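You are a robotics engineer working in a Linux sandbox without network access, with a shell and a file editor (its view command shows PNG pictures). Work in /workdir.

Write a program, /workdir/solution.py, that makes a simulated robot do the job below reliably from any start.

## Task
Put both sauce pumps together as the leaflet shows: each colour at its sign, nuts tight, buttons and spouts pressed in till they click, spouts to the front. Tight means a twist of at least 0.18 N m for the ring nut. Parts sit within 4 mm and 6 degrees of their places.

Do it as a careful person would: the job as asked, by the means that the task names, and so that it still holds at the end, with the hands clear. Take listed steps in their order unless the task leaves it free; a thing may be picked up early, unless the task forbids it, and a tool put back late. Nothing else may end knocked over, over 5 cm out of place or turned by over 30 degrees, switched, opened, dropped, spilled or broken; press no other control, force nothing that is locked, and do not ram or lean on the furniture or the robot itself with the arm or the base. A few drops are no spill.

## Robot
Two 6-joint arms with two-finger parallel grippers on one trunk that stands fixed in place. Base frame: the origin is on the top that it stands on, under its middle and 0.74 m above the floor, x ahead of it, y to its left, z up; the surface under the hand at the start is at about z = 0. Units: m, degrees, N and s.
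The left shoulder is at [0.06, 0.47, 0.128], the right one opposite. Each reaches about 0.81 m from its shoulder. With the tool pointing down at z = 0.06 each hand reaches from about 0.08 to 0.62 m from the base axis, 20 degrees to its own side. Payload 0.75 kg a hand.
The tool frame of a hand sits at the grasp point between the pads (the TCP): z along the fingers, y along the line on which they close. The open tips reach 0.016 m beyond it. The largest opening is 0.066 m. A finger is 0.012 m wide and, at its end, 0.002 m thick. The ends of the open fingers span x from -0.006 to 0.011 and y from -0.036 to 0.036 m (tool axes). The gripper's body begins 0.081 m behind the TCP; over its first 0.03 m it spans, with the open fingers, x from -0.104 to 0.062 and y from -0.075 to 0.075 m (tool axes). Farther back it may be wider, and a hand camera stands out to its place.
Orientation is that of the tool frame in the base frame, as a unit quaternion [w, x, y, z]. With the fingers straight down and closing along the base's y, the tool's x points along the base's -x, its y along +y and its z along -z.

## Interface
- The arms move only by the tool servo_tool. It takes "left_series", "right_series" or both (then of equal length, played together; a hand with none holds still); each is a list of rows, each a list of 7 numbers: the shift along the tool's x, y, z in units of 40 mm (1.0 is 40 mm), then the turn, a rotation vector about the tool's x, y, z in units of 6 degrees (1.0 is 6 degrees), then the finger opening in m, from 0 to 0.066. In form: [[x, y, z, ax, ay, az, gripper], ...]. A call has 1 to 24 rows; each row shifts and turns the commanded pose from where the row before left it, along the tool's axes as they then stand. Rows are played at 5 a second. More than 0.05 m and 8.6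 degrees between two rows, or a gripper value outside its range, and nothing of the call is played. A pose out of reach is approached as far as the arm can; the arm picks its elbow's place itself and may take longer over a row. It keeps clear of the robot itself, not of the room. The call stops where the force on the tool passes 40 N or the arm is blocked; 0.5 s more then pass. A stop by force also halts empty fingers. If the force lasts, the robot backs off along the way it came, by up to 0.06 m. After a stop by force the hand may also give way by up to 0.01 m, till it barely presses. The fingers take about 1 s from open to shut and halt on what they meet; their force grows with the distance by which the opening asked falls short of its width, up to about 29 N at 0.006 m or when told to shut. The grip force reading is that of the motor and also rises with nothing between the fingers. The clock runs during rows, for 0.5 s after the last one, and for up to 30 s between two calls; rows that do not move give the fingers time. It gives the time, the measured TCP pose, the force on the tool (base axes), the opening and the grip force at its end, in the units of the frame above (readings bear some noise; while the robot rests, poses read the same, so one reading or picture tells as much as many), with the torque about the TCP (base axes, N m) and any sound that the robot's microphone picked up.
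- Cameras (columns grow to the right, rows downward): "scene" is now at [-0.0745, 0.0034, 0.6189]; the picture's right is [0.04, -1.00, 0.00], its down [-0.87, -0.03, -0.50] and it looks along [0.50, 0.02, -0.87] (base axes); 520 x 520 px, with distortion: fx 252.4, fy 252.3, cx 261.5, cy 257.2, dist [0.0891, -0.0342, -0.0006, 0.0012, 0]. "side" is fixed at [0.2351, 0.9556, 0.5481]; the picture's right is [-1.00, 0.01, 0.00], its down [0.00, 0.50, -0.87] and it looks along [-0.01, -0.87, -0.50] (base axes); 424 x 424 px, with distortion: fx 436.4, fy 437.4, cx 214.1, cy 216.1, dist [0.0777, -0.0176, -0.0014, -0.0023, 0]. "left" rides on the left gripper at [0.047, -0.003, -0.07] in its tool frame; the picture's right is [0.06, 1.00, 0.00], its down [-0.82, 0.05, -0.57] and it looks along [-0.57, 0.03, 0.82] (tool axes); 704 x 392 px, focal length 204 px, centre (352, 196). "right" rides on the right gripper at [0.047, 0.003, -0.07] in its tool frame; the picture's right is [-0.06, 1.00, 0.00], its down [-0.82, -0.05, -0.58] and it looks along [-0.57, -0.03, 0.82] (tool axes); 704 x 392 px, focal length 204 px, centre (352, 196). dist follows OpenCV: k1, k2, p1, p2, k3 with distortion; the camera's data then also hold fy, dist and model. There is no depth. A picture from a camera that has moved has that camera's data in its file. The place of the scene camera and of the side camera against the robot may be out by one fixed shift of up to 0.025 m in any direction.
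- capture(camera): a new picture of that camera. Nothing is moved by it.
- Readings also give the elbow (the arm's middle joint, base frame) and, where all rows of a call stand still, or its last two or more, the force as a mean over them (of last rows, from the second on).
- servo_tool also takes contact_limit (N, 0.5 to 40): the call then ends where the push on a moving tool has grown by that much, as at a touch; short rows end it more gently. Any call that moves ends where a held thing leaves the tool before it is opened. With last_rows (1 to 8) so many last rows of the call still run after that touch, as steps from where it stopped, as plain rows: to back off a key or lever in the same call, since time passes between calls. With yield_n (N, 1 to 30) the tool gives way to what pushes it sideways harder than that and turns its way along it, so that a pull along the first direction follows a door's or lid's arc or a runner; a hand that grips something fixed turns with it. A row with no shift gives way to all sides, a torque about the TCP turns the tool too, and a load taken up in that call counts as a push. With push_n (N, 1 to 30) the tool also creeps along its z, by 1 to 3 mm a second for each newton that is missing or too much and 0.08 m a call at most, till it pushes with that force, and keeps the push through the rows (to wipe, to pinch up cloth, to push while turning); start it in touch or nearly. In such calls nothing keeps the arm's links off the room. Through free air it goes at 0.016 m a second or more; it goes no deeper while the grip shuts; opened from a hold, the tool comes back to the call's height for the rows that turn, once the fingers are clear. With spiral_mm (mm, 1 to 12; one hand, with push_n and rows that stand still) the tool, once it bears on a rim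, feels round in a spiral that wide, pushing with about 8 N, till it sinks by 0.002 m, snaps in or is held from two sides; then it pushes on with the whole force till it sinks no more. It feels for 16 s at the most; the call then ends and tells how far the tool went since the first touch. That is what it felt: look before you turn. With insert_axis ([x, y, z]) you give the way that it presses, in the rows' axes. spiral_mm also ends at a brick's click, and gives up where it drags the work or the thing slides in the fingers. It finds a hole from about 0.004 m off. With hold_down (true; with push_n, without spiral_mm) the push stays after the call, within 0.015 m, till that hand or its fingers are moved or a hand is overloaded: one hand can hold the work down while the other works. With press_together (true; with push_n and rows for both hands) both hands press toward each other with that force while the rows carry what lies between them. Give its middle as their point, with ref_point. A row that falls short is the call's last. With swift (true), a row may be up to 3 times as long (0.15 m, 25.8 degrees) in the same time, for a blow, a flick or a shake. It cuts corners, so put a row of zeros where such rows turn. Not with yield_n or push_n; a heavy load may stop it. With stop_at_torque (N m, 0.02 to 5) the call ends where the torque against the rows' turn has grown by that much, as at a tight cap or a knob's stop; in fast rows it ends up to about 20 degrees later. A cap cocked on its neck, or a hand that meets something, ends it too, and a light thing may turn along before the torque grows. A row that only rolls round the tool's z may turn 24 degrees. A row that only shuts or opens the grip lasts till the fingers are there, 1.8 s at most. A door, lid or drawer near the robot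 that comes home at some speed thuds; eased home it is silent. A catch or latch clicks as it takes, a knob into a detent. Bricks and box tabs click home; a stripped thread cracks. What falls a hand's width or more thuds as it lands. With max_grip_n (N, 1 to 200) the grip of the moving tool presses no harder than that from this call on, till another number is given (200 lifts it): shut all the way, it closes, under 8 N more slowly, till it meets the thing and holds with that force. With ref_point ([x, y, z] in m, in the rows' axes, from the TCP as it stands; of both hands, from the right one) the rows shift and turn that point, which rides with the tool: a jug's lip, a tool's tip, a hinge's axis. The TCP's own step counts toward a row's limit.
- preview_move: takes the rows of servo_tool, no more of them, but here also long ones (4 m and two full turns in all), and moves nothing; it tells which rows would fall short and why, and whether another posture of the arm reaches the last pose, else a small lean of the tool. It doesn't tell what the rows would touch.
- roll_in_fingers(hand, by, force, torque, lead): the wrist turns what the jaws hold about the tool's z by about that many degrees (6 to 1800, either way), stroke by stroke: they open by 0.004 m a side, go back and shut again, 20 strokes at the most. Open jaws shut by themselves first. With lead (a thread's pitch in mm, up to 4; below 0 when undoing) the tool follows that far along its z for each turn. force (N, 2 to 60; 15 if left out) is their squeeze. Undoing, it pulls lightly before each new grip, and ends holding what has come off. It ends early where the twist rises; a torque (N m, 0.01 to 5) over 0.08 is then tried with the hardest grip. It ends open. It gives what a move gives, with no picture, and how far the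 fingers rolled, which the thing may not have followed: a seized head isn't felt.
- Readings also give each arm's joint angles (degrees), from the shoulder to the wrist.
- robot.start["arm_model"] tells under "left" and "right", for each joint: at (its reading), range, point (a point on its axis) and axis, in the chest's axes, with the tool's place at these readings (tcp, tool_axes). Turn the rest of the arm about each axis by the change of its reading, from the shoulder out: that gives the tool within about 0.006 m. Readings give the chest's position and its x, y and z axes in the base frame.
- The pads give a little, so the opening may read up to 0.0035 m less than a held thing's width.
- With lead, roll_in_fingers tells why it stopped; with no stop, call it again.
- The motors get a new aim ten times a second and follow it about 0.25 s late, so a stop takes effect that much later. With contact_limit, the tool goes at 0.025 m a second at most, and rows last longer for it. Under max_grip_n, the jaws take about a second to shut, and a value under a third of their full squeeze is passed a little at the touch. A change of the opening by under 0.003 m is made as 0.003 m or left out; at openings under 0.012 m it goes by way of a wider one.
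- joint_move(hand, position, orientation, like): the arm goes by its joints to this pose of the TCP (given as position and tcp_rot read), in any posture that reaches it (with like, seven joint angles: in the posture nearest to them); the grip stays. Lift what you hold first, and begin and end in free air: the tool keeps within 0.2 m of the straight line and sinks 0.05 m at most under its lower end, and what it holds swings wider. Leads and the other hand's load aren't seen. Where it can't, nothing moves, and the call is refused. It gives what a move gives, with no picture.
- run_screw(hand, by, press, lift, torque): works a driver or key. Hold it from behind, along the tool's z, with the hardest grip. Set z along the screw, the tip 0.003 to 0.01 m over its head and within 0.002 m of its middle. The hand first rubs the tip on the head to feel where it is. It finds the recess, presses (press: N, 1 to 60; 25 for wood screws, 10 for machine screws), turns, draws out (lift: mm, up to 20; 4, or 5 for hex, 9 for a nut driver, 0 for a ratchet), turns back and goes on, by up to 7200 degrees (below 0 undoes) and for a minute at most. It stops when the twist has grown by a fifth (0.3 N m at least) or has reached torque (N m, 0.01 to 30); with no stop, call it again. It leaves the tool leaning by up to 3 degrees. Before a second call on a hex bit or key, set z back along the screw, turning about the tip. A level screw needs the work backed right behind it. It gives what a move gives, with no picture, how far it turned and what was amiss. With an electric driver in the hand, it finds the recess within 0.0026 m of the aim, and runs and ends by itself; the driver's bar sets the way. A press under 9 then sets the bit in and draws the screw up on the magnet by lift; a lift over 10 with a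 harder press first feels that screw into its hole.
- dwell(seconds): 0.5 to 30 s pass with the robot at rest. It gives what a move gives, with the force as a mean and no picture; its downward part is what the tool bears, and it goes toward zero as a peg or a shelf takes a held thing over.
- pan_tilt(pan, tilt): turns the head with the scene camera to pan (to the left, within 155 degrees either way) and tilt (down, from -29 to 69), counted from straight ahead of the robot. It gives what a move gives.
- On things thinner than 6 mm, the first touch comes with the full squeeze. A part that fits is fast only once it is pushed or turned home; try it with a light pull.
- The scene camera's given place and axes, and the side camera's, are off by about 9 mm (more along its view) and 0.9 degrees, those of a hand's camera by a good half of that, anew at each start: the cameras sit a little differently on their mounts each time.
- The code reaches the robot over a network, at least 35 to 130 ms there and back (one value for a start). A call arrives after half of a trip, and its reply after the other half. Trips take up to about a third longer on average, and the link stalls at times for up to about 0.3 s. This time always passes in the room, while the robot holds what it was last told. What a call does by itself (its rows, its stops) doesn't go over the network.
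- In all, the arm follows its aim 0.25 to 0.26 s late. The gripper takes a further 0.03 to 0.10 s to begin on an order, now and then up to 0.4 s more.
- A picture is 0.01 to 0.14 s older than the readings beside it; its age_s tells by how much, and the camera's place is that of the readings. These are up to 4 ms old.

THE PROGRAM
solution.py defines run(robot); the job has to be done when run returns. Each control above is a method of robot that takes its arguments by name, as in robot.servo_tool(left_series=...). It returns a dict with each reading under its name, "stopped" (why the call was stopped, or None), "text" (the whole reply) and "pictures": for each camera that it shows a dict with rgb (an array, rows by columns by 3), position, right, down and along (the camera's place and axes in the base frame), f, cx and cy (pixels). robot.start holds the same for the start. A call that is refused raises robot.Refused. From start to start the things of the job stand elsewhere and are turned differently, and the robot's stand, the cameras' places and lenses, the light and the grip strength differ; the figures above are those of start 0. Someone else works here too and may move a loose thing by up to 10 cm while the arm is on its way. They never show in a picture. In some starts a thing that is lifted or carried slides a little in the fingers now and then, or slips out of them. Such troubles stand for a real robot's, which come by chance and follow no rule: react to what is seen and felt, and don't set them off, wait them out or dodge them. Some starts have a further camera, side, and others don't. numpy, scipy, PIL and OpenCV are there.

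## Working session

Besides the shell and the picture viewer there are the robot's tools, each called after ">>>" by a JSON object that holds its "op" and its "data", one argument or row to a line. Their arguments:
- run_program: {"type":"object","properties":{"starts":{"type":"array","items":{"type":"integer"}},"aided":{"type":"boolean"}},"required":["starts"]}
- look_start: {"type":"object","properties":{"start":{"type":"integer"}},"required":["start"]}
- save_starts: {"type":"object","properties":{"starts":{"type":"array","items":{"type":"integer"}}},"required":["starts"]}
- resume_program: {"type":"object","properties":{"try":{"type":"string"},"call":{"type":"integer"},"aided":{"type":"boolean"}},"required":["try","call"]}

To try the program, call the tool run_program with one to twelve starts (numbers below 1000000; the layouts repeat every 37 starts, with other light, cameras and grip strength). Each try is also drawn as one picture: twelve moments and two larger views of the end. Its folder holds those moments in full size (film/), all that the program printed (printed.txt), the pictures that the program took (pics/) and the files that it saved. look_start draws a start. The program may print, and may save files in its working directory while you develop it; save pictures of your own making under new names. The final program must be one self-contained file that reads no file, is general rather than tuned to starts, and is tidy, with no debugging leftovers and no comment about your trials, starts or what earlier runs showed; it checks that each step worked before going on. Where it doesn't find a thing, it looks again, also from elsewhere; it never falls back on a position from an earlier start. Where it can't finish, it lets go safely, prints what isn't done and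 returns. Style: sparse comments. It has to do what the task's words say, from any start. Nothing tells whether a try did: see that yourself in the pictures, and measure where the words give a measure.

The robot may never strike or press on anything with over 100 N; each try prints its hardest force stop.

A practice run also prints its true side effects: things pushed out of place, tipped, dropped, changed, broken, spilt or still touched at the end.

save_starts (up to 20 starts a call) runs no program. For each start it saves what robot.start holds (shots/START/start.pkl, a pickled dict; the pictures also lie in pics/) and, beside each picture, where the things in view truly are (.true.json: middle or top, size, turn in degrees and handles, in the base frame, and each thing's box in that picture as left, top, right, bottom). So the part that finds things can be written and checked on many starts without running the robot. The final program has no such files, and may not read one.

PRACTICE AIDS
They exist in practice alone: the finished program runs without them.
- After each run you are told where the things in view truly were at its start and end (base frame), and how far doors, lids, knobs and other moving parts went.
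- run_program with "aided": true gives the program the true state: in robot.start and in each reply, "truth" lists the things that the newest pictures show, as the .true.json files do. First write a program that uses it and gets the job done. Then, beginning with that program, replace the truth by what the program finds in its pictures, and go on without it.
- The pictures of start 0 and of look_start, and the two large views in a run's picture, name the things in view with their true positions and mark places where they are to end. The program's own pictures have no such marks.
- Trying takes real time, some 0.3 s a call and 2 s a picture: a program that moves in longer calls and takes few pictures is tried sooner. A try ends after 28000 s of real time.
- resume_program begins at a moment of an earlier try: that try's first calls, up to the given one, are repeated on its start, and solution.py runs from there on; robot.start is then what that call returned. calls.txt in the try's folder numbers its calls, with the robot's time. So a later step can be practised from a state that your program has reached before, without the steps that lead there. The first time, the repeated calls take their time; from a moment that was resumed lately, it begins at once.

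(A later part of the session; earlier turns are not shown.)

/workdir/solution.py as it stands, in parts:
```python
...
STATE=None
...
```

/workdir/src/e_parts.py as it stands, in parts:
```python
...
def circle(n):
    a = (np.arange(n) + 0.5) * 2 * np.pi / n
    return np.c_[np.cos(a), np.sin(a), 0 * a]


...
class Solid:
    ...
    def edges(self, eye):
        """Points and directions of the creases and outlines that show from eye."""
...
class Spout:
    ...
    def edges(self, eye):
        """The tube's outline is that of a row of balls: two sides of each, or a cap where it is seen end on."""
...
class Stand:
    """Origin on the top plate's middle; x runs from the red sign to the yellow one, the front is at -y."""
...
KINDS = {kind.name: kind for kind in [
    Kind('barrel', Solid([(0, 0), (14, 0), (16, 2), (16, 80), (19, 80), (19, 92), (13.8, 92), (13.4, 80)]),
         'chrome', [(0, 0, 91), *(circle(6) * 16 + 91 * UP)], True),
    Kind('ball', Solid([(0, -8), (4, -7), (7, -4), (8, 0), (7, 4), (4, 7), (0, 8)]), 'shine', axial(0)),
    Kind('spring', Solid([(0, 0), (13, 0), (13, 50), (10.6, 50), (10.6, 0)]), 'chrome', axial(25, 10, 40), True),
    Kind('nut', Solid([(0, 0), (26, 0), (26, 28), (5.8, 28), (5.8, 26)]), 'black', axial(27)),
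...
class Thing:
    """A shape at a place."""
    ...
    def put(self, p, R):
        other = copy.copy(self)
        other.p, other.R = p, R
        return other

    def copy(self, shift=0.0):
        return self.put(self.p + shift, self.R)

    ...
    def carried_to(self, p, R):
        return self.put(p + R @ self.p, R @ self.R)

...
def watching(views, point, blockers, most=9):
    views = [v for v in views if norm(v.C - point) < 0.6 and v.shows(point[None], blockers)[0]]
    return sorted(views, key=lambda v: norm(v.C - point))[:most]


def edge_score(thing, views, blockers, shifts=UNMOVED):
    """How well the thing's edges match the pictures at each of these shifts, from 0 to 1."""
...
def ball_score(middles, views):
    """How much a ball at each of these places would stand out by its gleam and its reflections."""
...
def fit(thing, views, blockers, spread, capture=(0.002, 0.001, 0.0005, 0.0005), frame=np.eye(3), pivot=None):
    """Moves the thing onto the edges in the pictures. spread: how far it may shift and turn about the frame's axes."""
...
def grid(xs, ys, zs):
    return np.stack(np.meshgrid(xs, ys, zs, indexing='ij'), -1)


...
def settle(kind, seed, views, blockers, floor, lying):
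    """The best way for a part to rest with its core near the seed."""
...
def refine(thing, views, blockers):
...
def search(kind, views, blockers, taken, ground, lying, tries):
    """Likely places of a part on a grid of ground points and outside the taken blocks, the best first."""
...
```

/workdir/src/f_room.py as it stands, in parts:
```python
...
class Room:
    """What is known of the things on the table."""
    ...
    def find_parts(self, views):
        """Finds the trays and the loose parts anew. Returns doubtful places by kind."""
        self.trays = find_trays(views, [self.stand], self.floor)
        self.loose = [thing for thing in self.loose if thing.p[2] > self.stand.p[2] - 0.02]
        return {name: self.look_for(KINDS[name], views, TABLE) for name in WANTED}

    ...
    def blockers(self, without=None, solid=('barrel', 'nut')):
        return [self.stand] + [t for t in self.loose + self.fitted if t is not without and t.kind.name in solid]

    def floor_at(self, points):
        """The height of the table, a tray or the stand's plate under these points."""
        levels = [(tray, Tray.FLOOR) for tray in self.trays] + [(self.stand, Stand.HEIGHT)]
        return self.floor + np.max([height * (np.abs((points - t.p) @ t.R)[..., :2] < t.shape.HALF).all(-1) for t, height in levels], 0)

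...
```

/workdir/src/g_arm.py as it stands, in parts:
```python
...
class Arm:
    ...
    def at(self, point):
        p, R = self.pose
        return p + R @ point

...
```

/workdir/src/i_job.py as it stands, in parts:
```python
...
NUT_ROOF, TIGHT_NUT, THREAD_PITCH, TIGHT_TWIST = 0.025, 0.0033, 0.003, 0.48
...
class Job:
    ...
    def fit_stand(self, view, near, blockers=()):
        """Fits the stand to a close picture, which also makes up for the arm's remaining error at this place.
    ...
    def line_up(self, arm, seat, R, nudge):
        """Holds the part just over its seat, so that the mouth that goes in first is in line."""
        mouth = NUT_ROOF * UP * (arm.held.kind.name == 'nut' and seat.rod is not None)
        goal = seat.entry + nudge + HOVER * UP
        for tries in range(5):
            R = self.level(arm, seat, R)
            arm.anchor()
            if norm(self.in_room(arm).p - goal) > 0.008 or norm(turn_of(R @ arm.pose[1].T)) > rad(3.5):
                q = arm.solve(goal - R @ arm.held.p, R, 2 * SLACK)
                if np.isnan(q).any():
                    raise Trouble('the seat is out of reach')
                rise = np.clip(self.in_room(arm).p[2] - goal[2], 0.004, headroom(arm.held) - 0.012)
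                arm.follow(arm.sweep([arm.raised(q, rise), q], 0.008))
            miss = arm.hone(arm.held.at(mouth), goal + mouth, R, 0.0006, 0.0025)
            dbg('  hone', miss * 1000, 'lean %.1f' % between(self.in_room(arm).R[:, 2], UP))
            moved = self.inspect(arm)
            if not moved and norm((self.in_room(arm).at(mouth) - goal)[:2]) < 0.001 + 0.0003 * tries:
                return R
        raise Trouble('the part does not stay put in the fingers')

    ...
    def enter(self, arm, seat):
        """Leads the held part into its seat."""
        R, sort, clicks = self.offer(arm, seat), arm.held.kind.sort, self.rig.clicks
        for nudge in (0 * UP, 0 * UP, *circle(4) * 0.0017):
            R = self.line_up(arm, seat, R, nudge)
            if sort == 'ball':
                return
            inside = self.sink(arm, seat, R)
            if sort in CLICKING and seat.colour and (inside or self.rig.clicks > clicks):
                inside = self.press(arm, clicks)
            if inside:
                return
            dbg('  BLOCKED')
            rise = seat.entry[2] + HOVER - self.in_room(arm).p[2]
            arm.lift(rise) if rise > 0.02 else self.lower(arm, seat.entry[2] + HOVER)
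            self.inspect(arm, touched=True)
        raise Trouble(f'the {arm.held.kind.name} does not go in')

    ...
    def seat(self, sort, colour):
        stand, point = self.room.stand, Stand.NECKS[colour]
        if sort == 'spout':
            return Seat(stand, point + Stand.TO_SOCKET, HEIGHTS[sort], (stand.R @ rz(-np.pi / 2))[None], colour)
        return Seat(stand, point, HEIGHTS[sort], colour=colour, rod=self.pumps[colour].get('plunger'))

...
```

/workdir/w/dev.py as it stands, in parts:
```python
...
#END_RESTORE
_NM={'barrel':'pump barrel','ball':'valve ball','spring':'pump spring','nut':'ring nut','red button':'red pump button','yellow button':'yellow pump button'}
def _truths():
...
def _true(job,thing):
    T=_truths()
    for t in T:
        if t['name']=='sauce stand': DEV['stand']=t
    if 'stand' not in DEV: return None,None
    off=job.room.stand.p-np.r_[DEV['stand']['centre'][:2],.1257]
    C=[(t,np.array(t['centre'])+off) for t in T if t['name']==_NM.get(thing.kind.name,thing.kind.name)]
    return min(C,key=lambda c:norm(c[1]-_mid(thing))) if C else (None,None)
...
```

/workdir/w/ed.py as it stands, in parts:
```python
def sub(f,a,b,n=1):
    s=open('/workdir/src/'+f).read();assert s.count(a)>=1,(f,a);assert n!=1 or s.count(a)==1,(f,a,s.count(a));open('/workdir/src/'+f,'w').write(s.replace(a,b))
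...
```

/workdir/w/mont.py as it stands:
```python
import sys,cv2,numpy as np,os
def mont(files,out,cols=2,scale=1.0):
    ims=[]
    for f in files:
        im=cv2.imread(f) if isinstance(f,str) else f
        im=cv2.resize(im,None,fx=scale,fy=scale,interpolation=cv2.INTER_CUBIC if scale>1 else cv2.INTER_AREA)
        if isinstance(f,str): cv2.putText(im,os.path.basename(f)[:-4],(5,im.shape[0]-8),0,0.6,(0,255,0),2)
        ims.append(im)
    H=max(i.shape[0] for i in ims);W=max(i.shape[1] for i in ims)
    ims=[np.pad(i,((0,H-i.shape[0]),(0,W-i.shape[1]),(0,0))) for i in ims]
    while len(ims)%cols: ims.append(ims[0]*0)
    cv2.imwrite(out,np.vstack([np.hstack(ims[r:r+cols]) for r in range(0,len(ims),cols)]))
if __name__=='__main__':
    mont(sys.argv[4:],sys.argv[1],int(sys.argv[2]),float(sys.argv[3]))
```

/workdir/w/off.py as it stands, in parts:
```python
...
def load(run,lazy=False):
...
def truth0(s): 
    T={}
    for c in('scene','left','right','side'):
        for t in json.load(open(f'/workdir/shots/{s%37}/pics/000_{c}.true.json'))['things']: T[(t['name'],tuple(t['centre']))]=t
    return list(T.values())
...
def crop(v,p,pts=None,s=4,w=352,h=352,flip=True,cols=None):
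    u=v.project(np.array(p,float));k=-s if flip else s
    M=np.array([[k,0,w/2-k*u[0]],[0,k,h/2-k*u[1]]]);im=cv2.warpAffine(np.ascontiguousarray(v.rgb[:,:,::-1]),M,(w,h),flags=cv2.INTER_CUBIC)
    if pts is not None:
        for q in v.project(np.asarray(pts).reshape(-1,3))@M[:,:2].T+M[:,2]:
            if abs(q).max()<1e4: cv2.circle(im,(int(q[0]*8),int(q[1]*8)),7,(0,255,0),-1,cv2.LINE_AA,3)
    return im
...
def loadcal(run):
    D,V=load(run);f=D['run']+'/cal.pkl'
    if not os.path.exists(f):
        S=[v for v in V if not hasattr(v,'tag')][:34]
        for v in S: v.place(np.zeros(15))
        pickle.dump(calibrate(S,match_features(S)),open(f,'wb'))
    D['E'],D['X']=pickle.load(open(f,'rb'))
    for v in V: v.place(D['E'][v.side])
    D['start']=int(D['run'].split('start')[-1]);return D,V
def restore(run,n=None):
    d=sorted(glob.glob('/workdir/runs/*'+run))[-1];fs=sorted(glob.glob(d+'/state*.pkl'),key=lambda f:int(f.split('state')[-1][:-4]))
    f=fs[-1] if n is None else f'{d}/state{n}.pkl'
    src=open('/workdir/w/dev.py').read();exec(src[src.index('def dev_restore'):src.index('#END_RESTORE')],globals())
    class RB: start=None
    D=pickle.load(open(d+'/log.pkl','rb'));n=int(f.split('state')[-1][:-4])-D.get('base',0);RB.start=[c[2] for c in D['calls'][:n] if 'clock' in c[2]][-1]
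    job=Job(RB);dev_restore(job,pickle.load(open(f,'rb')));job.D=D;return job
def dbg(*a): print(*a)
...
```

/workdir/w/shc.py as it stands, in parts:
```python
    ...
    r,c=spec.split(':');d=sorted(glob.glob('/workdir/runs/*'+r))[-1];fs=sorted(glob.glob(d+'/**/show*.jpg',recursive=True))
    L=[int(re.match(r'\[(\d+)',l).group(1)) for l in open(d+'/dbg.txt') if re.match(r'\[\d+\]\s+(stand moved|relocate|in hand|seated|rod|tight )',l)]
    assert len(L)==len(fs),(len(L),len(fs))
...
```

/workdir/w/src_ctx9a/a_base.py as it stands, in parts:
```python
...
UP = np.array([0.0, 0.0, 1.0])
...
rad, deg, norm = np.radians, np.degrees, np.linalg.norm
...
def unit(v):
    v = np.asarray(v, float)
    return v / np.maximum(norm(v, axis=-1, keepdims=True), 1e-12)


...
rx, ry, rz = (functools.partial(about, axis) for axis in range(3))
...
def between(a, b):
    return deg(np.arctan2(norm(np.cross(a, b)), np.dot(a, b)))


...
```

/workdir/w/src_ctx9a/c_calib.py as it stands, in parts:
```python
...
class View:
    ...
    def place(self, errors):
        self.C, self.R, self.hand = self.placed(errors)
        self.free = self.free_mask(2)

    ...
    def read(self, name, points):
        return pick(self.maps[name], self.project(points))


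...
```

```bash
cd /workdir; export OMP_NUM_THREADS=1; cat > w/t33.py <<'X'
exec(open('w/off.py').read())
D,V=loadcal('032_start35')
rm=Room(V[:34],D['X']);d=rm.find_parts(V[:34]);print(d['ball'])
p=d['ball'][0]
for name,VV in (('survey',V[:34]),('seek',V[34:37]),('both',V[:37])):
    near=watching(VV,p,rm.blockers())
    t=settle(KINDS['ball'],p,near,rm.blockers(),rm.floor,False);refine(t,near,rm.blockers());print(name,len(near),t.p,t.score,[round(float(ball_score(t.p[None],[v])[0]*2),2) for v in near])
near=watching(V[:34],p,rm.blockers())
ims=[crop(v,t.p,None,5,220,220) for v in near+V[34:37]]
cv2.imwrite('w/a.png',np.vstack([np.hstack((ims+[0*ims[0]]*12)[k:k+6]) for k in (0,6)]))
X
python3 w/t33.py
```

```text
[array([0.49, 0.3 , 0.01]), array([0.5 , 0.14, 0.01]), array([0.02, 0.62, 0.01]), array([0.04, 0.67, 0.01]), array([ 0.4 , -0.42,  0.01]), array([0.5 , 0.35, 0.01]), array([0.08, 0.61, 0.01]), array([ 0.06, -0.64,  0.01]), array([0.55, 0.05, 0.01]), array([0.16, 0.12, 0.13]), array([ 0.38, -0.37,  0.01]), array([ 0.57, -0.12,  0.01]), array([0.39, 0.31, 0.01]), array([0.5 , 0.25, 0.01]), array([0.29, 0.15, 0.01]), array([0.41, 0.13, 0.01]), array([0.62, 0.02, 0.01]), array([0.46, 0.26, 0.01])]
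survey 9 [0.49 0.3  0.01] 0.34854031890630727 [0.4, 0.37, 0.54, 0.41, 0.46, 0.45, 0.27, 0.35, 0.25]
seek 3 [0.49 0.3  0.01] 0.40658828839659694 [0.61, 0.62, 0.42]
both 9 [0.49 0.3  0.01] 0.42564477771520615 [0.61, 0.62, 0.42, 0.38, 0.36, 0.56, 0.41, 0.45, 0.47]
```

View /workdir/w/a.png

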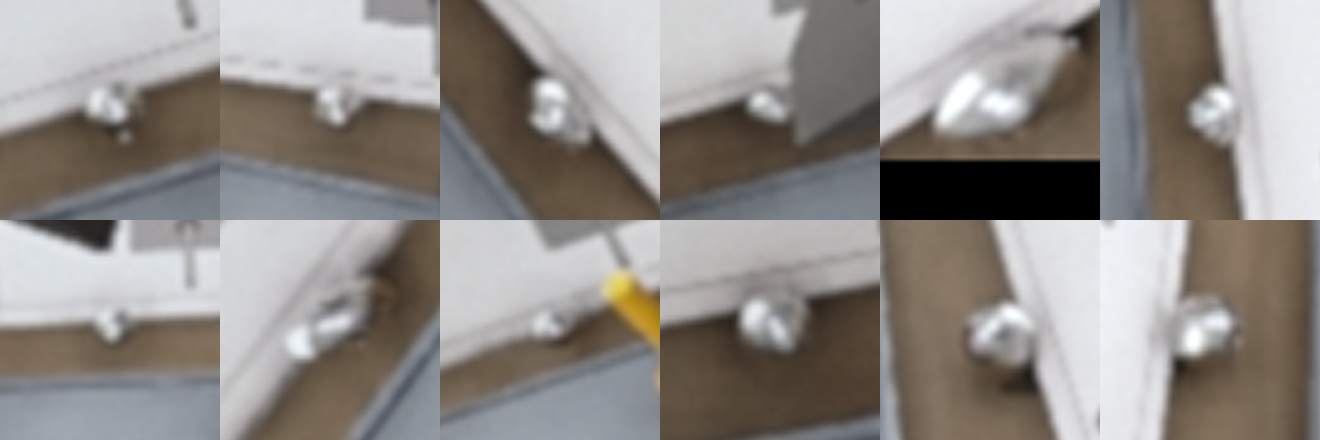

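```bash
cd /workdir; export OMP_NUM_THREADS=1; cat > w/t34.py <<'X'
exec(open('w/off.py').read())
import re
run=sys.argv[1]
D,V=load(run,lazy=True)
E,X=pickle.load(open(D['run']+'/cal.pkl','rb')) if os.path.exists(D['run']+'/cal.pkl') else (None,None)
def get(v):
    v=copy.copy(v);v.rgb=cv2.imread(v.file)[:,:,::-1].copy();v.place(E[v.side]);return v
S=[get(v) for v in V[:34]];rm=Room(S,X);rm.find_parts(S);del S
balls=[np.array(t['centre']) for t in truth0(int(run.split('start')[-1])) if t['name']=='valve ball']
rm.loose=[t for t in rm.loose if t.kind.name!='ball']
for l in open(D['run']+'/dbg.txt'):
    m=re.match(r'\[(\d+)\] SEEK \S+ \[(.*?)\] (\d)',l)
    if not m: continue
    n=int(m[1]);place=np.array(m[2].split(),float);close=[get(v) for v in V if v.call<=n][-int(m[3]):]
    if n>260: break
    area=np.repeat(place[:2], 2) + [-0.12, 0.12] * 2
    ground = grid(np.arange(*area[:2], 0.004), np.arange(*area[2:], 0.004), [0.0])[:, :, 0];ground[..., 2]=rm.floor_at(ground)
    taken = rm.fixed + [b for t in [rm.stand] + rm.loose for b in t.blocks]+rm.holders
    F=search(KINDS['ball'],close,rm.blockers(),taken,ground,False,30)
    print(n,place,*['%.2f%s'%(t.score,'*' if min(norm((t.p-b)[:2]) for b in balls)<0.015 else str(t.p[:2])) for t in F[:3]],flush=True)
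X
python3 w/t34.py 032_start35
```

```text
82 [0.49 0.3  0.01] 0.41* 0.11[0.46 0.21] 0.11[0.5  0.39]
89 [0.5  0.14 0.01] 0.31[0.37 0.12] 0.20[0.44 0.25] 0.17[0.41 0.26]
97 [0.02 0.62 0.01] 0.12[0.12 0.66] 0.09[0.08 0.69] 0.04[0.08 0.65]
106 [0.15 0.17 0.02] 0.13[0.16 0.1 ] 0.09[0.19 0.11] 0.05[0.22 0.23]
114 [0.32 0.52 0.02] 0.09[0.44 0.63] 0.08[0.43 0.63] 0.04[0.32 0.64]
122 [0.32 0.35 0.02] 0.10[0.23 0.27] 0.08[0.39 0.36] 0.07[0.38 0.31]
130 [ 0.32 -0.52  0.02] 0.24* 0.23[ 0.2 -0.4] 0.06[ 0.34 -0.43]
139 [ 0.15 -0.17  0.02] 0.06[ 0.23 -0.07] 0.04[ 0.24 -0.09]
148 [0.48 0.52 0.02] 0.09[0.61 0.62] 0.03[0.5  0.51] 0.01[0.5  0.49]
156 [0.15 0.35 0.02] 0.08[0.23 0.39] 0.05[0.23 0.32] 0.05[0.23 0.29]
165 [ 0.48 -0.52  0.02] 0.02[ 0.41 -0.41] -0.01[ 0.45 -0.4 ]
173 [ 0.15 -0.35  0.02] 0.55* 0.06[ 0.26 -0.36] -0.03[ 0.28 -0.28]
182 [0.48 0.17 0.02] 0.16[0.35 0.24] 0.11[0.41 0.25] 0.10[0.38 0.16]
190 [0.48 0.35 0.02] 0.37* 0.13[0.38 0.3 ] 0.10[0.39 0.33]
199 [ 0.48 -0.17  0.02] 0.09[ 0.57 -0.12] 0.05[ 0.61 -0.09] 0.05[ 0.39 -0.28]
207 [ 0.32 -0.35  0.02] 0.47* 0.29[ 0.34 -0.31] 0.17[ 0.37 -0.27]
215 [ 0.48 -0.35  0.02] 0.10[ 0.38 -0.33] 0.08[ 0.41 -0.41] 0.01[ 0.43 -0.41]
223 [ 0.32 -0.17  0.02] 0.16[ 0.43 -0.24] 0.13[ 0.43 -0.22] 0.13[ 0.41 -0.26]
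232 [0.32 0.17 0.02] 0.15[0.37 0.18] 0.14[0.24 0.14] 0.14[0.4  0.13]
240 [0.48 0.   0.02] 0.07[0.6  0.02] 0.07[0.57 0.  ] 0.05[0.49 0.03]
250 [ 0.23 -0.    0.14] 0.13[ 0.19 -0.07] 0.09[0.16 0.  ] 0.09[0.36 0.  ]
```

```bash
cd /workdir; cat w/ed.py; cat w/sum.sh; grep -n "STEP button" runs/032_start45/dbg.txt; awk '/STEP button/{c++} c>=1' runs/032_start45/dbg.txt | grep -v EXTRA | head -100 | cut -c1-170
```

```text
def sub(f,a,b,n=1):
    s=open('/workdir/src/'+f).read();assert s.count(a)>=1,(f,a);assert n!=1 or s.count(a)==1,(f,a,s.count(a));open('/workdir/src/'+f,'w').write(s.replace(a,b))
def cut(f,a,b,new):
    s=open('/workdir/src/'+f).read();assert s.count(a)==1,(f,a,s.count(a));i=s.index(a);j=s.index(b,i+1) if b else len(s);open('/workdir/src/'+f,'w').write(s[:i]+new+s[j:])
#!/bin/bash
# sum.sh 028 -> notable lines of each try
cd /workdir; for d in runs/$1_start*; do echo "== $d"; grep -hE "TROUBLE|MOVED|BLOCKED|STOP |LOOKED|DETOUR|hidden|Traceback|Error|DONE|MEM|SURVEY" $d/dbg.txt | grep -v "torque" | cut -c1-${2:-150}; echo "seated:" $(grep -h "seated" $d/dbg.txt | sed -E 's/.*seated (red |yellow )?([a-z]{3})[a-z]* ([0-9.]+).*/\2\3/'); echo "stand min:" $(grep -h "stand moved" $d/dbg.txt | sed -E 's/.*score ([0-9.]+) n ([0-9]+)/\1,\2/' | sort | head -4) "seeks" $(grep -c SEEK $d/dbg.txt); done
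220:[456] STEP button red 1.7 [1.7, 0.3]
270:[528] STEP button yellow 0.3 [0.3]
[456] STEP button red 1.7 [1.7, 0.3]
[456] take left red button tilt 29 [0.29 0.18 0.01] 
[460]   relocate [-0.74 -0.31 -0.13] score 0.54
[466]   miss [-0.46 -0.35  1.  ] width 36.3 ERR -1,1,-1 t1/0
[469]   in hand [-0.27 -0.06  0.12] [-0.07 -0.79  0.06] score 0.36 width 36.3 ERR -1,0,-0 t0/0
[471]   in hand [ 0.19  0.1  -0.13] [-0.02 -0.8  -0.01] score 0.38 width 36.3 ERR -0,-0,-1 t1/2
[471]   stand moved [ 0.62  1.38 -0.11] 0.1 score 0.51 n 157
[471]   rod [-1.14  1.13] score 0.37
[476]   hone [-0.08  0.37 -1.46] lean 0.2
[477]   in hand [ 0.36  0.15 -0.2 ] [-0.01 -0.65 -0.02] score 0.35 width 36.3 ERR -1,-1,-0 t0/1
[480]   in hand [ 0.4   0.09 -0.21] [-0.01 -0.64 -0.  ] score 0.36 width 36.3 ERR -0,-2,-1 t1/1
[480]   sunk [ 0.31 -0.56 -1.01] [ 2.3 -3.8  4.9]
[480]   BLOCKED
[482]   in hand [ 0.32  0.21 -0.18] [-0.04 -0.71 -0.01] score 0.36 width 36.3 ERR -0,-1,-1 t0/1
[483]   hone [-0.36  0.13 -1.05] lean 0.4
[484]   in hand [ 0.3   0.23 -0.17] [-0.04 -0.79 -0.  ] score 0.35 width 36.3 ERR -0,-2,-1 t0/1
[487]   in hand [ 0.36  0.08 -0.19] [-0.02 -0.79  0.  ] score 0.35 width 36.3 ERR 0,-2,-1 t1/1
[487]   sunk [ 0.57  0.23 -1.01] [-7.5 14.3 -3.7]
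[487]   BLOCKED
[489]   in hand [ 0.25  0.2  -0.14] [-0.04 -0.91  0.  ] score 0.35 width 36.3 ERR 0,-2,-2 t0/1
[492]   hone [-0.59 -0.1   1.99] lean 1.4
[493]   in hand [ 0.28  0.09 -0.15] [-0.02 -0.85 -0.  ] score 0.34 width 36.3 ERR 0,-2,-1 t1/1
[496]   in hand [ 0.11 -0.19 -0.06] [-0.01 -0.93  0.04] score 0.35 width 36.3 ERR -1,-2,-1 t2/2
[496]   sunk [ 1.72  0.88 -0.8 ] [-12.1  24.7  -9.5]
[496]   BLOCKED
[498]   in hand [ 0.29  0.08 -0.15] [-0.01 -0.86 -0.01] score 0.33 width 36.3 ERR -0,-2,-1 t1/1
[501]   hone [ 0.33 -0.22 -1.6 ] lean 2.0
[502]   in hand [ 0.3   0.17 -0.16] [-0.06 -0.86  0.03] score 0.35 width 36.3 ERR 0,-2,-1 t1/2
[505]   in hand [ 0.24 -0.34 -0.12] [-0.02 -0.86  0.1 ] score 0.36 width 36.3 ERR -0,-2,-0 t3/3
[505]   sunk [-1.86  0.87 -0.59] [ 2.1 -4.9  6.8]
[505]   BLOCKED
[507]   in hand [ 0.23 -0.02 -0.12] [-0.05 -1.05  0.06] score 0.35 width 36.3 ERR -1,-2,-1 t2/2
[509]   hone [-0.5  -0.18 -2.26] lean 1.9
[510]   in hand [ 0.23  0.13 -0.12] [-0.07 -1.06  0.05] score 0.35 width 36.3 ERR 0,-1,-1 t1/2
[512]   in hand [ 0.22 -0.02 -0.11] [-0.04 -1.04  0.06] score 0.36 width 36.3 ERR -0,-2,-2 t2/3
[512]   sunk [-1.1   0.14  0.49] [-11.5  24.2  -9.7]
[512]   BLOCKED
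[514]   in hand [ 0.21  0.05 -0.11] [-0.07 -1.08  0.07] score 0.36 width 36.3 ERR -0,-2,-1 t2/2
[518]   hone [ 0.07  0.05 -3.04] lean 1.9
[519]   in hand [ 0.15  0.09 -0.08] [-0.05 -1.18  0.04] score 0.35 width 36.3 ERR -0,-2,-1 t1/2
[521]   in hand [ 0.23 -0.36 -0.11] [-0.   -0.86  0.08] score 0.37 width 36.3 ERR -0,-2,-1 t4/4
[521]   sunk [ 0.75 -1.46 -9.11] [  6.3 -12.2   4.7]
[522]   press 6 [347.29 -71.87 174.71] [ 2.4 -5.8 10.3] [-0.03 -0.02  0.28  0.01 -0.35 -0.03]
[523]   press 10 [347.05 -71.77 174.36] [  7.3 -13.2  16.1] [-0.01 -0.    0.3  -0.   -0.3  -0.05]
[524]   press 14 [346.18 -71.33 172.92] [-8.5 18.1  0.1] [ 0.01  0.18  0.14  0.07  0.07 -0.01]
[528]   stand moved [ 0.57  1.52 -0.06] 0.1 score 0.52 n 168
[528]   seated red button 2.46
[528]    T red pump button [346. -72. 188.] tilt 0 dyaw 42 stand [ 348. -134.   71.] -74.0
[528] STATE 528
[528] STEP button yellow 0.3 [0.3]
[528] take right yellow button tilt 1 [ 0.28 -0.4   0.01] 
[531]   relocate [0.13 0.26 0.1 ] score 0.55
[536]   miss [-0.37  0.22  0.21] width 36.3 ERR 0,-2,0 t0/0
[539]   in hand [-0.13  0.02  0.  ] [-0.03 -0.26  0.  ] score 0.48 width 36.3 ERR 1,-2,0 t0/0
[541]   in hand [-0.24  0.06  0.01] [-0.01 -0.48 -0.  ] score 0.35 width 36.3 ERR -1,-2,1 t10/10
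[541]   stand moved [ 0.43  0.15 -0.25] 0.0 score 0.59 n 165
[541]   rod [ 0.18 -0.38] score 0.41
[543]   hone [0.03 0.55 1.21] lean 0.2
[544]   in hand [-0.22  0.04  0.01] [-0.01 -0.39 -0.  ] score 0.37 width 36.3 ERR -1,-0,1 t0/0
[546]   in hand [-0.26 -0.04  0.  ] [ 0.03 -0.54 -0.01] score 0.38 width 36.3 ERR -0,-0,1 t2/2
[546]   sunk [-0.01 -0.84 -8.46] [-6.6 -6.6 -7.1]
[547]   press 6 [ 380.32 -188.73  174.16] [ 6.1  5.4 16.2] [ 0.06  0.03  0.35 -0.01 -0.28  0.01]
[551]   stand moved [ 0.39  0.16 -0.29] -0.1 score 0.58 n 183
[551]   seated yellow button 2.26
[551]    T yellow pump button [ 380. -188.  188.] tilt 0 dyaw -96 stand [ 348. -134.   71.] -74.0
[551] STATE 551
[551] DETOUR? inf 3.9
[551] STEP spout red 3.9 [1.8, 1.8, inf, inf]
[551] take left spout tilt 23 [0.41 0.09 0.01] 
[556]   relocate [ 0.14 -0.51  0.01] score 0.56
[562]   miss [ 0.43 -0.63  1.18] width 9.5 ERR -0,0,1 t0/1
[565]   in hand [-0.16  0.17  0.07] [-0.06 -0.26  0.08] score 0.44 width 9.5 ERR -0,1,1 t1/1
[568]   in hand [ 0.11  0.21 -0.05] [-0.    0.15  0.02] score 0.34 width 9.5 ERR -1,1,1 t10/10
[568]   stand moved [ 0.16  0.43 -0.35] -0.1 score 0.52 n 99
[575]   hone [ 0.34 -0.23  0.82] lean 0.3
[576]   in hand [ 0.52  0.23 -0.22] [-0.55  0.93  0.2 ] score 0.42 width 9.5 ERR -1,0,-0 t1/2
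[578]   in hand [ 0.69  0.25 -0.29] [-0.4   1.1   0.48] score 0.45 width 9.5 ERR -1,1,0 t2/3
[578]   sunk [-0.05  0.71 -5.81] [-3.9 13.2 -5.5]
[581]   relocate [-3.74  2.32  0.01] score 0.50
[581] STEP spout yellow 1.8 [inf, 1.8, 1.2, 1.3]
[581] take right spout tilt 1 [ 0.42 -0.5   0.01] 
[584]   relocate [0.2  0.18 0.03] score 0.44
[587]   miss [ 0.37 -0.03 -1.25] width 9.5 ERR 3,0,-0 t1/2
[590]   in hand [-0.06 -0.   -0.  ] [-0.01 -0.12  0.09] score 0.28 width 9.5 ERR 2,-0,0 t1/2
[593]   in hand [ 0.02 -0.11 -0.  ] [0.02 0.01 0.02] score 0.25 width 9.5 ERR 1,-0,1 t8/10
[593]   stand moved [0.29 0.07 0.1 ] -0.0 score 0.43 n 167
[597]   hone [-0.39  0.15  0.58] lean 0.4
[598]   in hand [-0.14 -0.17 -0.  ] [ 0.17 -0.15  0.12] score 0.32 width 9.5 ERR 0,-0,-1 t0/2
[600]   in hand [-0.    0.01 -0.  ] [ 0.08  0.17 -0.27] score 0.30 width 9.5 ERR 1,0,-1 t1/1
[600]   sunk [-0.05  0.41 -8.98] [-3.  -1.9 -2.4]
[601]   press 6 [ 325.16 -204.    125.36] [ 2.7  3.6 13. ] [-0.02  0.43  0.29  0.   -0.13  0.04]
[602]   press 10 [ 325.2  -203.96  125.15] [ 4.6  5.3 17.7] [-0.01  0.43  0.32  0.   -0.19  0.04]
[603]   press 14 [ 324.99 -204.35  124.33] [ 6.   4.8 23.7] [-0.02  0.5   0.4  -0.03 -0.18  0.09]
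[607]   stand moved [ 0.49  0.06 -0.12] 0.0 score 0.22 n 109
[607]   seated spout 1.50
[607]    T spout [ 291. -213.  162.] tilt 0 dyaw 0 stand [ 348. -134.   71.] -74.0
[607] STATE 607
[607] STEP spout red 1.2 [1.2]
[607] take right spout tilt 8 [ 0.29 -0.09  0.13] 
[609]   relocate [ 1.27 -1.44 -0.01] score 0.52
```

```bash
cd /workdir; export OMP_NUM_THREADS=1; cat > w/t35.py <<'X'
# button line-up: relative error by the peek view and by the line-up view
exec(open('w/off.py').read())
import re
rows=[]
for d in sorted(glob.glob('runs/028_*')+glob.glob('runs/029_*')+glob.glob('runs/030_*')+glob.glob('runs/032_*')):
    L=open(d+'/dbg.txt').read().split('\n');num=lambda l:int(l[1:l.index(']')])
    idx=[i for i,l in enumerate(L) if 'STEP button' in l]
    if not idx: continue
    D,V=load(d,lazy=True);byc={v.call+D.get('base',0):v for v in V};TR=[c[2].get('truth') for c in D['calls']]
    for i in idx:
        col=L[i].split()[3];n0=num(L[i])
        if not os.path.exists(f'{d}/state{n0}.pkl'): continue
        job=restore(os.path.basename(d),n0);rm=job.room
        j=next((k for k in range(i,len(L)) if ' rod ' in L[k]),None)
        if j is None: continue
        k=next(k for k in range(j,len(L)) if ' hone ' in L[k])+1
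        e=next(k for k in range(j,len(L)) if ' STATE' in L[k] or 'TROUBLE' in L[k]);nb=sum('BLOCKED' in l for l in L[j:e])
        def get(n):
            v=copy.copy(byc[n]);v.rgb=cv2.imread(v.file)[:,:,::-1].copy();v.place(job.arms[int(v.side<0)].errors)
            h=V[v.n+1].held;kd=KINDS[h[0]];return v,Thing(kd.shape,h[1],h[2],kd).carried_to(*v.hand)
        (v1,h1),(v2,h2)=get(num(L[j])),get(num(L[k]))
        T=v2.truth['things'] if isinstance(v2.truth,dict) else v2.truth
        tb=[t for t in T if t['name']==col+' pump button'][0];ts=[t for t in truth0(int(d.split('start')[-1])) if t['name']=='sauce stand'][0]
        ts=([t for t in T if t['name']=='sauce stand']+[ts])[0]
        tp=[t for t in T if t['name']==col+' plunger'];tn=min([t for t in T if t['name']=='ring nut'],key=lambda t:norm(np.subtract(t['centre'],tb['centre'])),default=None)
        neck=np.r_[ts['centre'][:2],.1257]+rz(rad(ts['yaw']))@Stand.NECKS[col]
        true=(np.array(tb['centre'])-neck)[:2]
        _d=dbg;dbg=lambda *a:None
        out=[]
        near=rm.stand.at(Stand.NECKS[col])
        for v,h in ((v1,h1),(v2,h2)):
            job.fit_stand(v,near,[h]);nk=rm.stand.at(Stand.NECKS[col]);cnt=len(rm.stand.edges(v,[h,*rm.fitted])[0])
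            out.append(((h2.at([0,0,.014])-nk)[:2]-true)*1000)
            nut=job.pumps[col]['nut'].copy();fit(nut,[v],[h],np.r_[.002,.002,.0003,1e-4,1e-4,1e-4],(0.0015,0.001,0.0005,0.0003))
            out.append(((h2.at([0,0,.014])-nut.p)[:2]-true)*1000)
        dbg=_d
        look=unit((h2.p-v2.C)[:2]);F=np.array([look,[-look[1],look[0]]])
        out=[F@o for o in out];rows.append(np.concatenate(out))
        print(d[5:],col[:3],'tilt %2.0f'%between(v2.hand[1][:,2],-UP),'B',nb,cnt,*[np.round(o,1) for o in out],'rod',np.round(F@np.array(re.search(r'rod \[(.*?)\]',L[j])[1].split(),float),1),'true',tp and (np.round(F@(np.array(tp[0]['centre'])-neck)[:2]*1000,1),tp[0]['tilt']),flush=True)
R=np.array(rows);print(R.mean(0),R.std(0))
X
python3 w/t35.py 2>&1 | cut -c1-170
```

```text
028_start10 yel tilt 21 B 0 97 [-2.4 -1.5] [-3.1 -0.1] [-3. -1.] [-3.5  0.2] rod [ 0.9 -0.6] true (array([0.7, 0.8]), 0)
028_start10 red tilt  0 B 0 133 [0.3 0.5] [0.  0.1] [-0.2  0.5] [-0.3 -0.1] rod [-0.6 -0.2] true (array([-0.4, -0.8]), 0)
028_start3 red tilt  6 B 0 116 [0.5 0.4] [0.6 0.2] [0.6 0.3] [ 0.1 -0.2] rod [-0.5 -0.6] true (array([ 0.8, -0.3]), 0)
028_start3 yel tilt  8 B 0 87 [1.5 0.8] [1.8 0.9] [1.  0.8] [0.8 0.9] rod [-0.4  0.3] true (array([-0.8, -0.1]), 0)
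028_start4 yel tilt  8 B 0 82 [226.5  61.9] [226.6  61.9] [226.5  61.7] [226.5  61.7] rod [-0.1 -0.5] true (array([1. , 0.4]), 0)
028_start4 yel tilt  1 B 0 111 [ 1.1 -0.4] [ 1.4 -0.5] [ 1.  -0.3] [ 0.5 -0.3] rod [0.4 0.8] true (array([1.1, 0.2]), 0)
028_start6 red tilt 14 B 2 138 [-0.6  0. ] [-0.7  0.1] [-0.4  0.2] [-0.5  0.5] rod [ 1.2 -0. ] true (array([0.5, 0.1]), 0)
028_start6 yel tilt  2 B 0 122 [-0.1  0.7] [-0.6 -0.1] [-0.4 -0.3] [-0.6 -0.6] rod [0.1 0.2] true (array([ 1.1, -0.3]), 0)
028_start7 red tilt 30 B 1 27 [-0.4 -1. ] [ 1.3 -1.4] [-0.4 -1. ] [-0.5 -0.8] rod [-2.3 -0.9] true (array([-0.4, -0.4]), 0)
028_start7 yel tilt  0 B 0 114 [-0.5  0.8] [-1.3  0.7] [-0.6  0.9] [-1.   0.6] rod [-0.2  1.1] true (array([-0.8,  0.1]), 0)
029_start2 red tilt 21 B 0 78 [-0.6 -0.5] [-0.7 -0.5] [-0.3 -0.4] [-0.5 -0.4] rod [-1.2  0. ] true (array([0.1, 0.3]), 0)
029_start2 yel tilt  0 B 0 69 [1.  1.4] [0.4 1.2] [0.3 1.3] [-0.   0.9] rod [-0.  -0.1] true (array([-0.9, -1.4]), 0)
029_start25 red tilt 14 B 0 105 [-0.2 -0.8] [-0.3 -0.9] [-0.2 -0.8] [-0.2 -1.1] rod [-0.9 -0.6] true (array([ 0.5, -0.2]), 0)
029_start25 yel tilt  9 B 0 176 [-0.5 -0.7] [-0.5 -0.4] [-0.6 -0.3] [-0.7 -0.1] rod [-0.9  0.5] true (array([0. , 0.4]), 0)
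030_start14 yel tilt 15 B 0 98 [-0.9 -0.1] [-1.3  0.5] [-0.7 -0.5] [-1.2 -0.3] rod [-0.6  0.2] true (array([-0.1, -0.1]), 0)
030_start14 red tilt 15 B 0 117 [0.8 0.8] [0.7 0.6] [0.9 0.5] [0.7 0.4] rod [-1.  -0.6] true (array([-1.1, -0.7]), 0)
030_start15 red tilt 13 B 3 77 [-1.  1.] [-0.9  1. ] [-0.9  0.8] [-1.   0.7] rod [-0.6 -0.4] true (array([-0.8, -1.2]), 0)
030_start15 yel tilt  0 B 0 65 [0.2 0.2] [-0.4  0.2] [ 0.  -0.1] [-0.2  0.1] rod [ 0.3 -0.8] true (array([ 0.2, -0.5]), 0)
030_start16 yel tilt  8 B 0 115 [-0.5  0.9] [-0.7  1.1] [-0.3  0.9] [-0.5  0.8] rod [-0.8  1. ] true (array([-0.2, -0.1]), 0)
030_start16 red tilt  8 B 0 138 [-1.  -0.6] [-1. -1.] [-1.1 -0.4] [-1.  -0.6] rod [-1.3  0. ] true (array([-0.6,  0.8]), 0)
030_start31 red tilt 30 B 0 82 [0.4 0.8] [0.1 0.7] [0.3 0.6] [-0.1  0.7] rod [-1.3  0.3] true (array([-0.6, -0.8]), 0)
030_start31 yel tilt  8 B 0 105 [0.4 0.2] [0.3 0.1] [0.5 0.3] [0.3 0.3] rod [-0.3 -0.2] true (array([ 0.1, -0. ]), 0)
030_start5 red tilt 14 B 0 85 [1.9 0.5] [1.5 0. ] [1.8 0.2] [ 1.5 -0.3] rod [-0.5 -0.7] true (array([ 0.1, -0.7]), 0)
030_start5 yel tilt  1 B 0 80 [-0.6 -0. ] [-1.  -0.1] [-0.8 -0.1] [-0.9  0. ] rod [ 0.4 -0.3] true (array([ 0.3, -0.2]), 0)
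030_start8 red tilt 31 B 6 118 [ 1.3 -0.3] [ 1.5 -0.5] [ 1.  -0.1] [ 0.9 -0.5] rod [-1.6 -0.7] true (array([ 0.7, -0.3]), 0)
030_start8 yel tilt  0 B 0 157 [-0.3 -0.2] [ 0.2 -0.1] [-0.7  0. ] [-0.9  0.1] rod [ 0.5 -0. ] true (array([ 1.1, -0.3]), 0)
030_start9 red tilt 32 B 5 87 [0.5 0.1] [ 0.7 -0.5] [0.4 0.1] [ 0.4 -0.4] rod [-0.5  0.3] true (array([ 0.4, -0.3]), 0)
030_start9 yel tilt  0 B 0 69 [ 0.  -0.8] [-0.1 -1. ] [-0.4 -1. ] [-0.5 -0.6] rod [-0.1 -0.8] true (array([ 0.2, -0.4]), 0)
032_start17 yel tilt 16 B 0 70 [0.  0.7] [-0.3  0.9] [-0.2  0.4] [-0.5  0.6] rod [0.2 0.4] true (array([-0.2, -0.4]), 0)
032_start17 red tilt  1 B 0 68 [0.5 0. ] [ 0.2 -0. ] [ 0.4 -0.2] [ 0.  -0.5] rod [-0.9 -0.3] true (array([-0.9, -0.4]), 0)
032_start19 yel tilt 36 B 0 27 [0.1 0.8] [0.1 0.8] [0.1 0.8] [-0.4  0.6] rod [-0.5  0.3] true (array([-0.3, -0.2]), 0)
032_start19 red tilt  1 B 0 87 [1.2 0.7] [0.8 0.4] [0.8 0.5] [ 0.9 -0.1] rod [ 0.8 -1. ] true (array([ 0.2, -0.8]), 0)
032_start24 red tilt 20 B 0 89 [1.1 1. ] [0.7 1. ] [0.6 1.1] [0.4 0.7] rod [-1.   0.1] true (array([-0.1, -1.2]), 0)
032_start24 yel tilt  8 B 0 99 [-0.   0.1] [-0.1  0.6] [-0.3  0.6] [-0.6  0.6] rod [-0.5  0.2] true (array([0.5, 0.2]), 0)
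032_start26 red tilt  8 B 0 127 [ 0.6 -0.7] [ 0.4 -0.5] [ 0.5 -0.7] [ 0.3 -0.6] rod [-0.9 -0.7] true (array([-0.1, -0.1]), 0)
032_start26 yel tilt  8 B 0 99 [-0.  -0.8] [-0.3 -1. ] [-0.4 -0.8] [-0.7 -0.8] rod [0.3 0.1] true (array([1.4, 0.5]), 0)
032_start33 yel tilt  9 B 0 108 [-1.2  0.8] [-1.1  0.6] [-1.  0.] [-1.8  0.8] rod [-1.6 -0.1] true (array([-0.5, -0.7]), 0)
032_start33 red tilt  0 B 1 103 [1.5 1.5] [1.9 1.2] [1.6 1.4] [1.3 0.6] rod [-0.9  0.7] true (array([-1.3, -0.3]), 0)
032_start45 red tilt 29 B 5 101 [ 0.9 -0.9] [ 0.7 -0.6] [ 0.6 -0.9] [ 1.  -0.4] rod [-1.6 -0.3] true (array([-0.1,  0.2]), 0)
032_start45 yel tilt  1 B 0 169 [-1.  -0.1] [-1.   0.2] [-1.1 -0.3] [-1.2 -0.3] rod [-0.  -0.4] true (array([1.2, 0. ]), 0)
[5.77 1.68 5.66 1.65 5.62 1.62 5.41 1.57] [35.36  9.67 35.39  9.67 35.38  9.64 35.42  9.64]
```

```bash
cd /workdir; python3 - <<'X'
import glob,collections
C=collections.defaultdict(list)
for d in sorted(glob.glob('runs/028_*')+glob.glob('runs/029_*')+glob.glob('runs/030_*')+glob.glob('runs/032_*')):
    k=None
    for l in open(d+'/dbg.txt'):
        if ' STEP ' in l: k=l.split()[2];C[k].append([d[5:],0])
        if 'BLOCKED' in l: C[k][-1][1]+=1
for k,v in C.items(): print(k,len(v),[x for x in v if x[1]])
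X
python3 - <<'X'
exec(open('/workdir/w/ed.py').read())
sub('i_job.py',"rod=self.pumps[colour].get('plunger'))","rod=self.pumps[colour].get('plunger') if sort == 'nut' else None)")
sub('i_job.py',"mouth = NUT_ROOF * UP * (arm.held.kind.name == 'nut' and seat.rod is not None)","mouth = NUT_ROOF * UP * (seat.rod is not None)")
sub('i_job.py',"for nudge in (0 * UP, 0 * UP, *circle(4) * 0.0017):","for nudge in (0 * UP, 0 * UP, *circle(4) * 0.0016, *circle(6) * 0.0028):")
X
```

```text
barrel 44 [['030_start5', 1]]
ball 43 []
spring 42 []
plunger 53 []
nut 43 [['032_start45', 1]]
button 43 [['028_start6', 2], ['028_start7', 1], ['030_start15', 3], ['030_start8', 6], ['030_start9', 5], ['032_start33', 1], ['032_start45', 5]]
spout 44 [['032_start45', 1]]
```

```bash
cd /workdir; export OMP_NUM_THREADS=1; rm -rf w/src_ctx10a; cp -r src w/src_ctx10a; grep -n -A14 "^\[580\] STEP" runs/032_start24/dbg.txt | cut -c1-200; cat > w/t36.py <<'X'
exec(open('w/off.py').read())
job=restore('032_start24',580);rm=job.room
D,V=load('032_start24',lazy=True)
def get(v):
    v=copy.copy(v);v.rgb=cv2.imread(v.file)[:,:,::-1].copy();v.place(job.arms[int(v.side<0)].errors);return v
VV=[get(v) for v in V if 590<v.call<690];print(len(VV))
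T=[t for v in VV if v.truth for t in (v.truth['things'] if isinstance(v.truth,dict) else v.truth) if t['name']=='spout'];print(T[-1])
s=[t for t in rm.loose if t.kind.name=='spout'];print([(t.p,t.R[:,0]) for t in s])
for t in s:
  best=[]
  near=watching(VV,t.at(t.kind.core),[])
  for yaw in range(-40,41,10):
    for tip in (20,26,32):
        g=t.put(t.p+0.005*UP,t.R@rz(rad(yaw))@ry(rad(tip)));fit(g,near,[],np.r_[.004,.004,.004,rad([5,5,8])],(0.004,0.003,0.002,0.001,0.0005,0.0005));g.score=edge_score(g,near,[])[0];best.append(g)
  g=max(best,key=lambda g:g.score);print(g.score,(g.p-t.p)*1000,'down',-g.R[2],between(g.R[:,2],UP),'lowest',(g.at(g.shape.cloud)[:,2].min()-t.p[2])*1000,(g.at(g.shape.LINE[-1])[2]-t.p[2])*1000)
  cv2.imwrite('w/a.png',np.hstack([crop(v,g.middle,g.edges(v,[])[0],3,330,330) for v in near[:4]]))
X
python3 w/t36.py
```

```text
236:[580] STEP spout red 0.9 [0.9, 3.2, inf, 0.8]
237-[580] take right spout tilt 1 [ 0.4  -0.42  0.01] 
238-[582]   relocate [ 1.47 -0.21 -0.04] score 0.43
239-[585]   miss [-0.04  0.05 -1.2 ] width 9.5 ERR -0,-0,3 t0/2
240-[587]   STOP servo_tool stopped in row 8 (right hand): the held thing left the tool; the commanded pose is now the measured one
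241-[587]   EXTRA {'stopped in row 8 (right hand)': 'the held thing left the tool; the commanded pose is now the measured one'}
242-[587] TROUBLE the spout has left the fingers
243-[663] LOOKED 32 {}
244-[663] STEP spout red 1.2 [inf, 0.9, 1.2, 3.5]
245-[663] take right spout tilt 3 [ 0.4  -0.42  0.01] 
246-[666]   relocate [0.53 0.59 0.02] score 0.27
247-[671]   miss [-0.47 -0.31  0.95] width 16.5 ERR 3,-1,7 t2/26
248-[672] TROUBLE the fingers have missed the spout
249-[745] LOOKED 31 {}
250-[745] STEP spout red 2.9 [inf, 1.4, 2.9, 5.9]
39
{'name': 'spout', 'centre': [0.368, -0.414, 0.038], 'size': [0.018, 0.088, 0.073], 'yaw': -93.0, 'tilt': 26, 'foot_top_z': [-0.014, 0.09]}
[(array([ 0.4 , -0.42,  0.01]), array([-0.99,  0.14,  0.01])), (array([0.42, 0.21, 0.01]), array([-1.  ,  0.01, -0.01]))]
0.4345998118796114 [ 5.93 -1.58 11.6 ] down [ 0.4  -0.1  -0.91] 24.02069977834492 lowest 11.604816575631178 21.234331185280297
0.23866946233957628 [ 1.71  0.72 12.89] down [ 0.45  0.03 -0.89] 26.650041604208372 lowest 12.89094146001403 17.74186352524134
```

View /workdir/w/a.png

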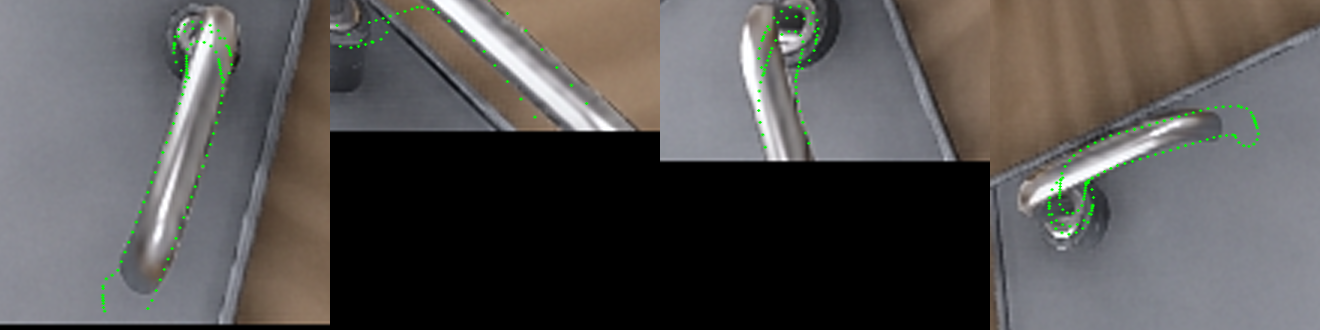

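```bash
cd /workdir; export OMP_NUM_THREADS=1; sed -i 's/^for t in s:/for t in s[:1]:/; s/np.hstack(\[crop(v,g.middle,g.edges(v,\[\])\[0\],3,330,330) for v in near\[:4\]\])/np.vstack([np.hstack([crop(v,g.middle,g.edges(v,[])[0],3,330,300) for v in near[k:k+4]]) for k in (1,5)])/' w/t36.py; python3 w/t36.py | tail -1
```

```text
0.4345998118796114 [ 5.93 -1.58 11.6 ] down [ 0.4  -0.1  -0.91] 24.02069977834492 lowest 11.604816575631178 21.234331185280297
```

View /workdir/w/a.png

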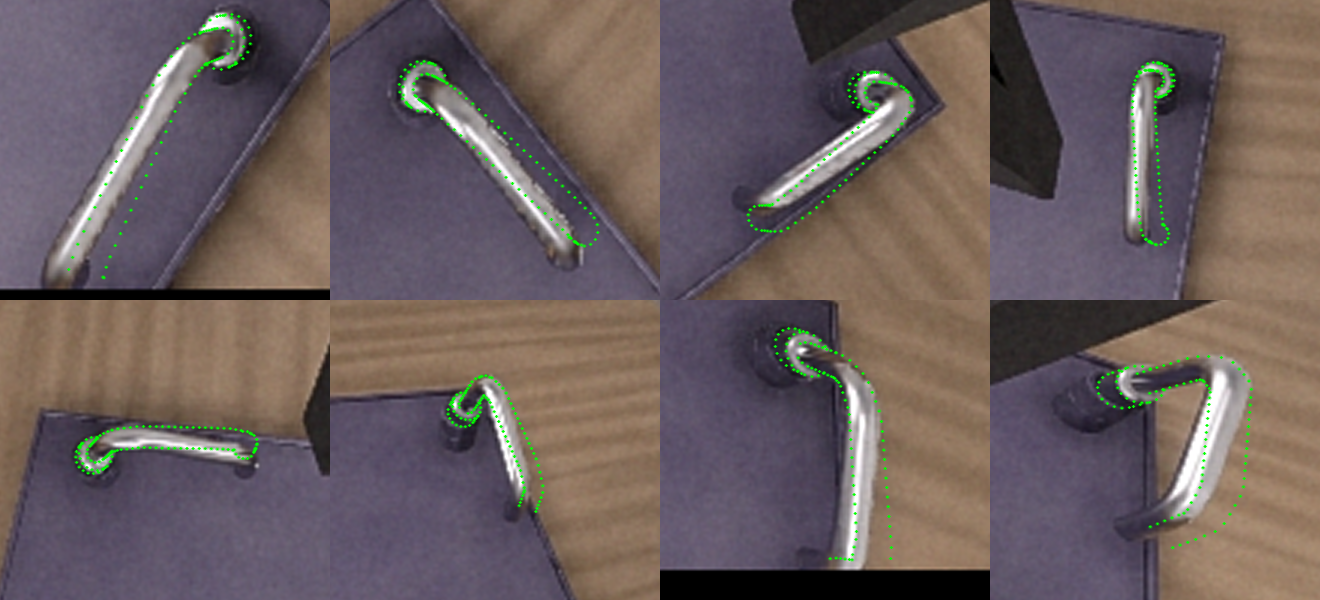

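```bash
cd /workdir; export OMP_NUM_THREADS=1; sed -i 's/590<v.call<690/590<v.call<668/; s/range(-40,41,10)/range(-20,21,3)/' w/t36.py; python3 w/t36.py | tail -1
```

```text
0.5755752347695922 [ 6.61 -0.48 12.09] down [ 0.43  0.   -0.9 ] 25.21090984922413 lowest 12.086798760919109 19.04450706925587
```

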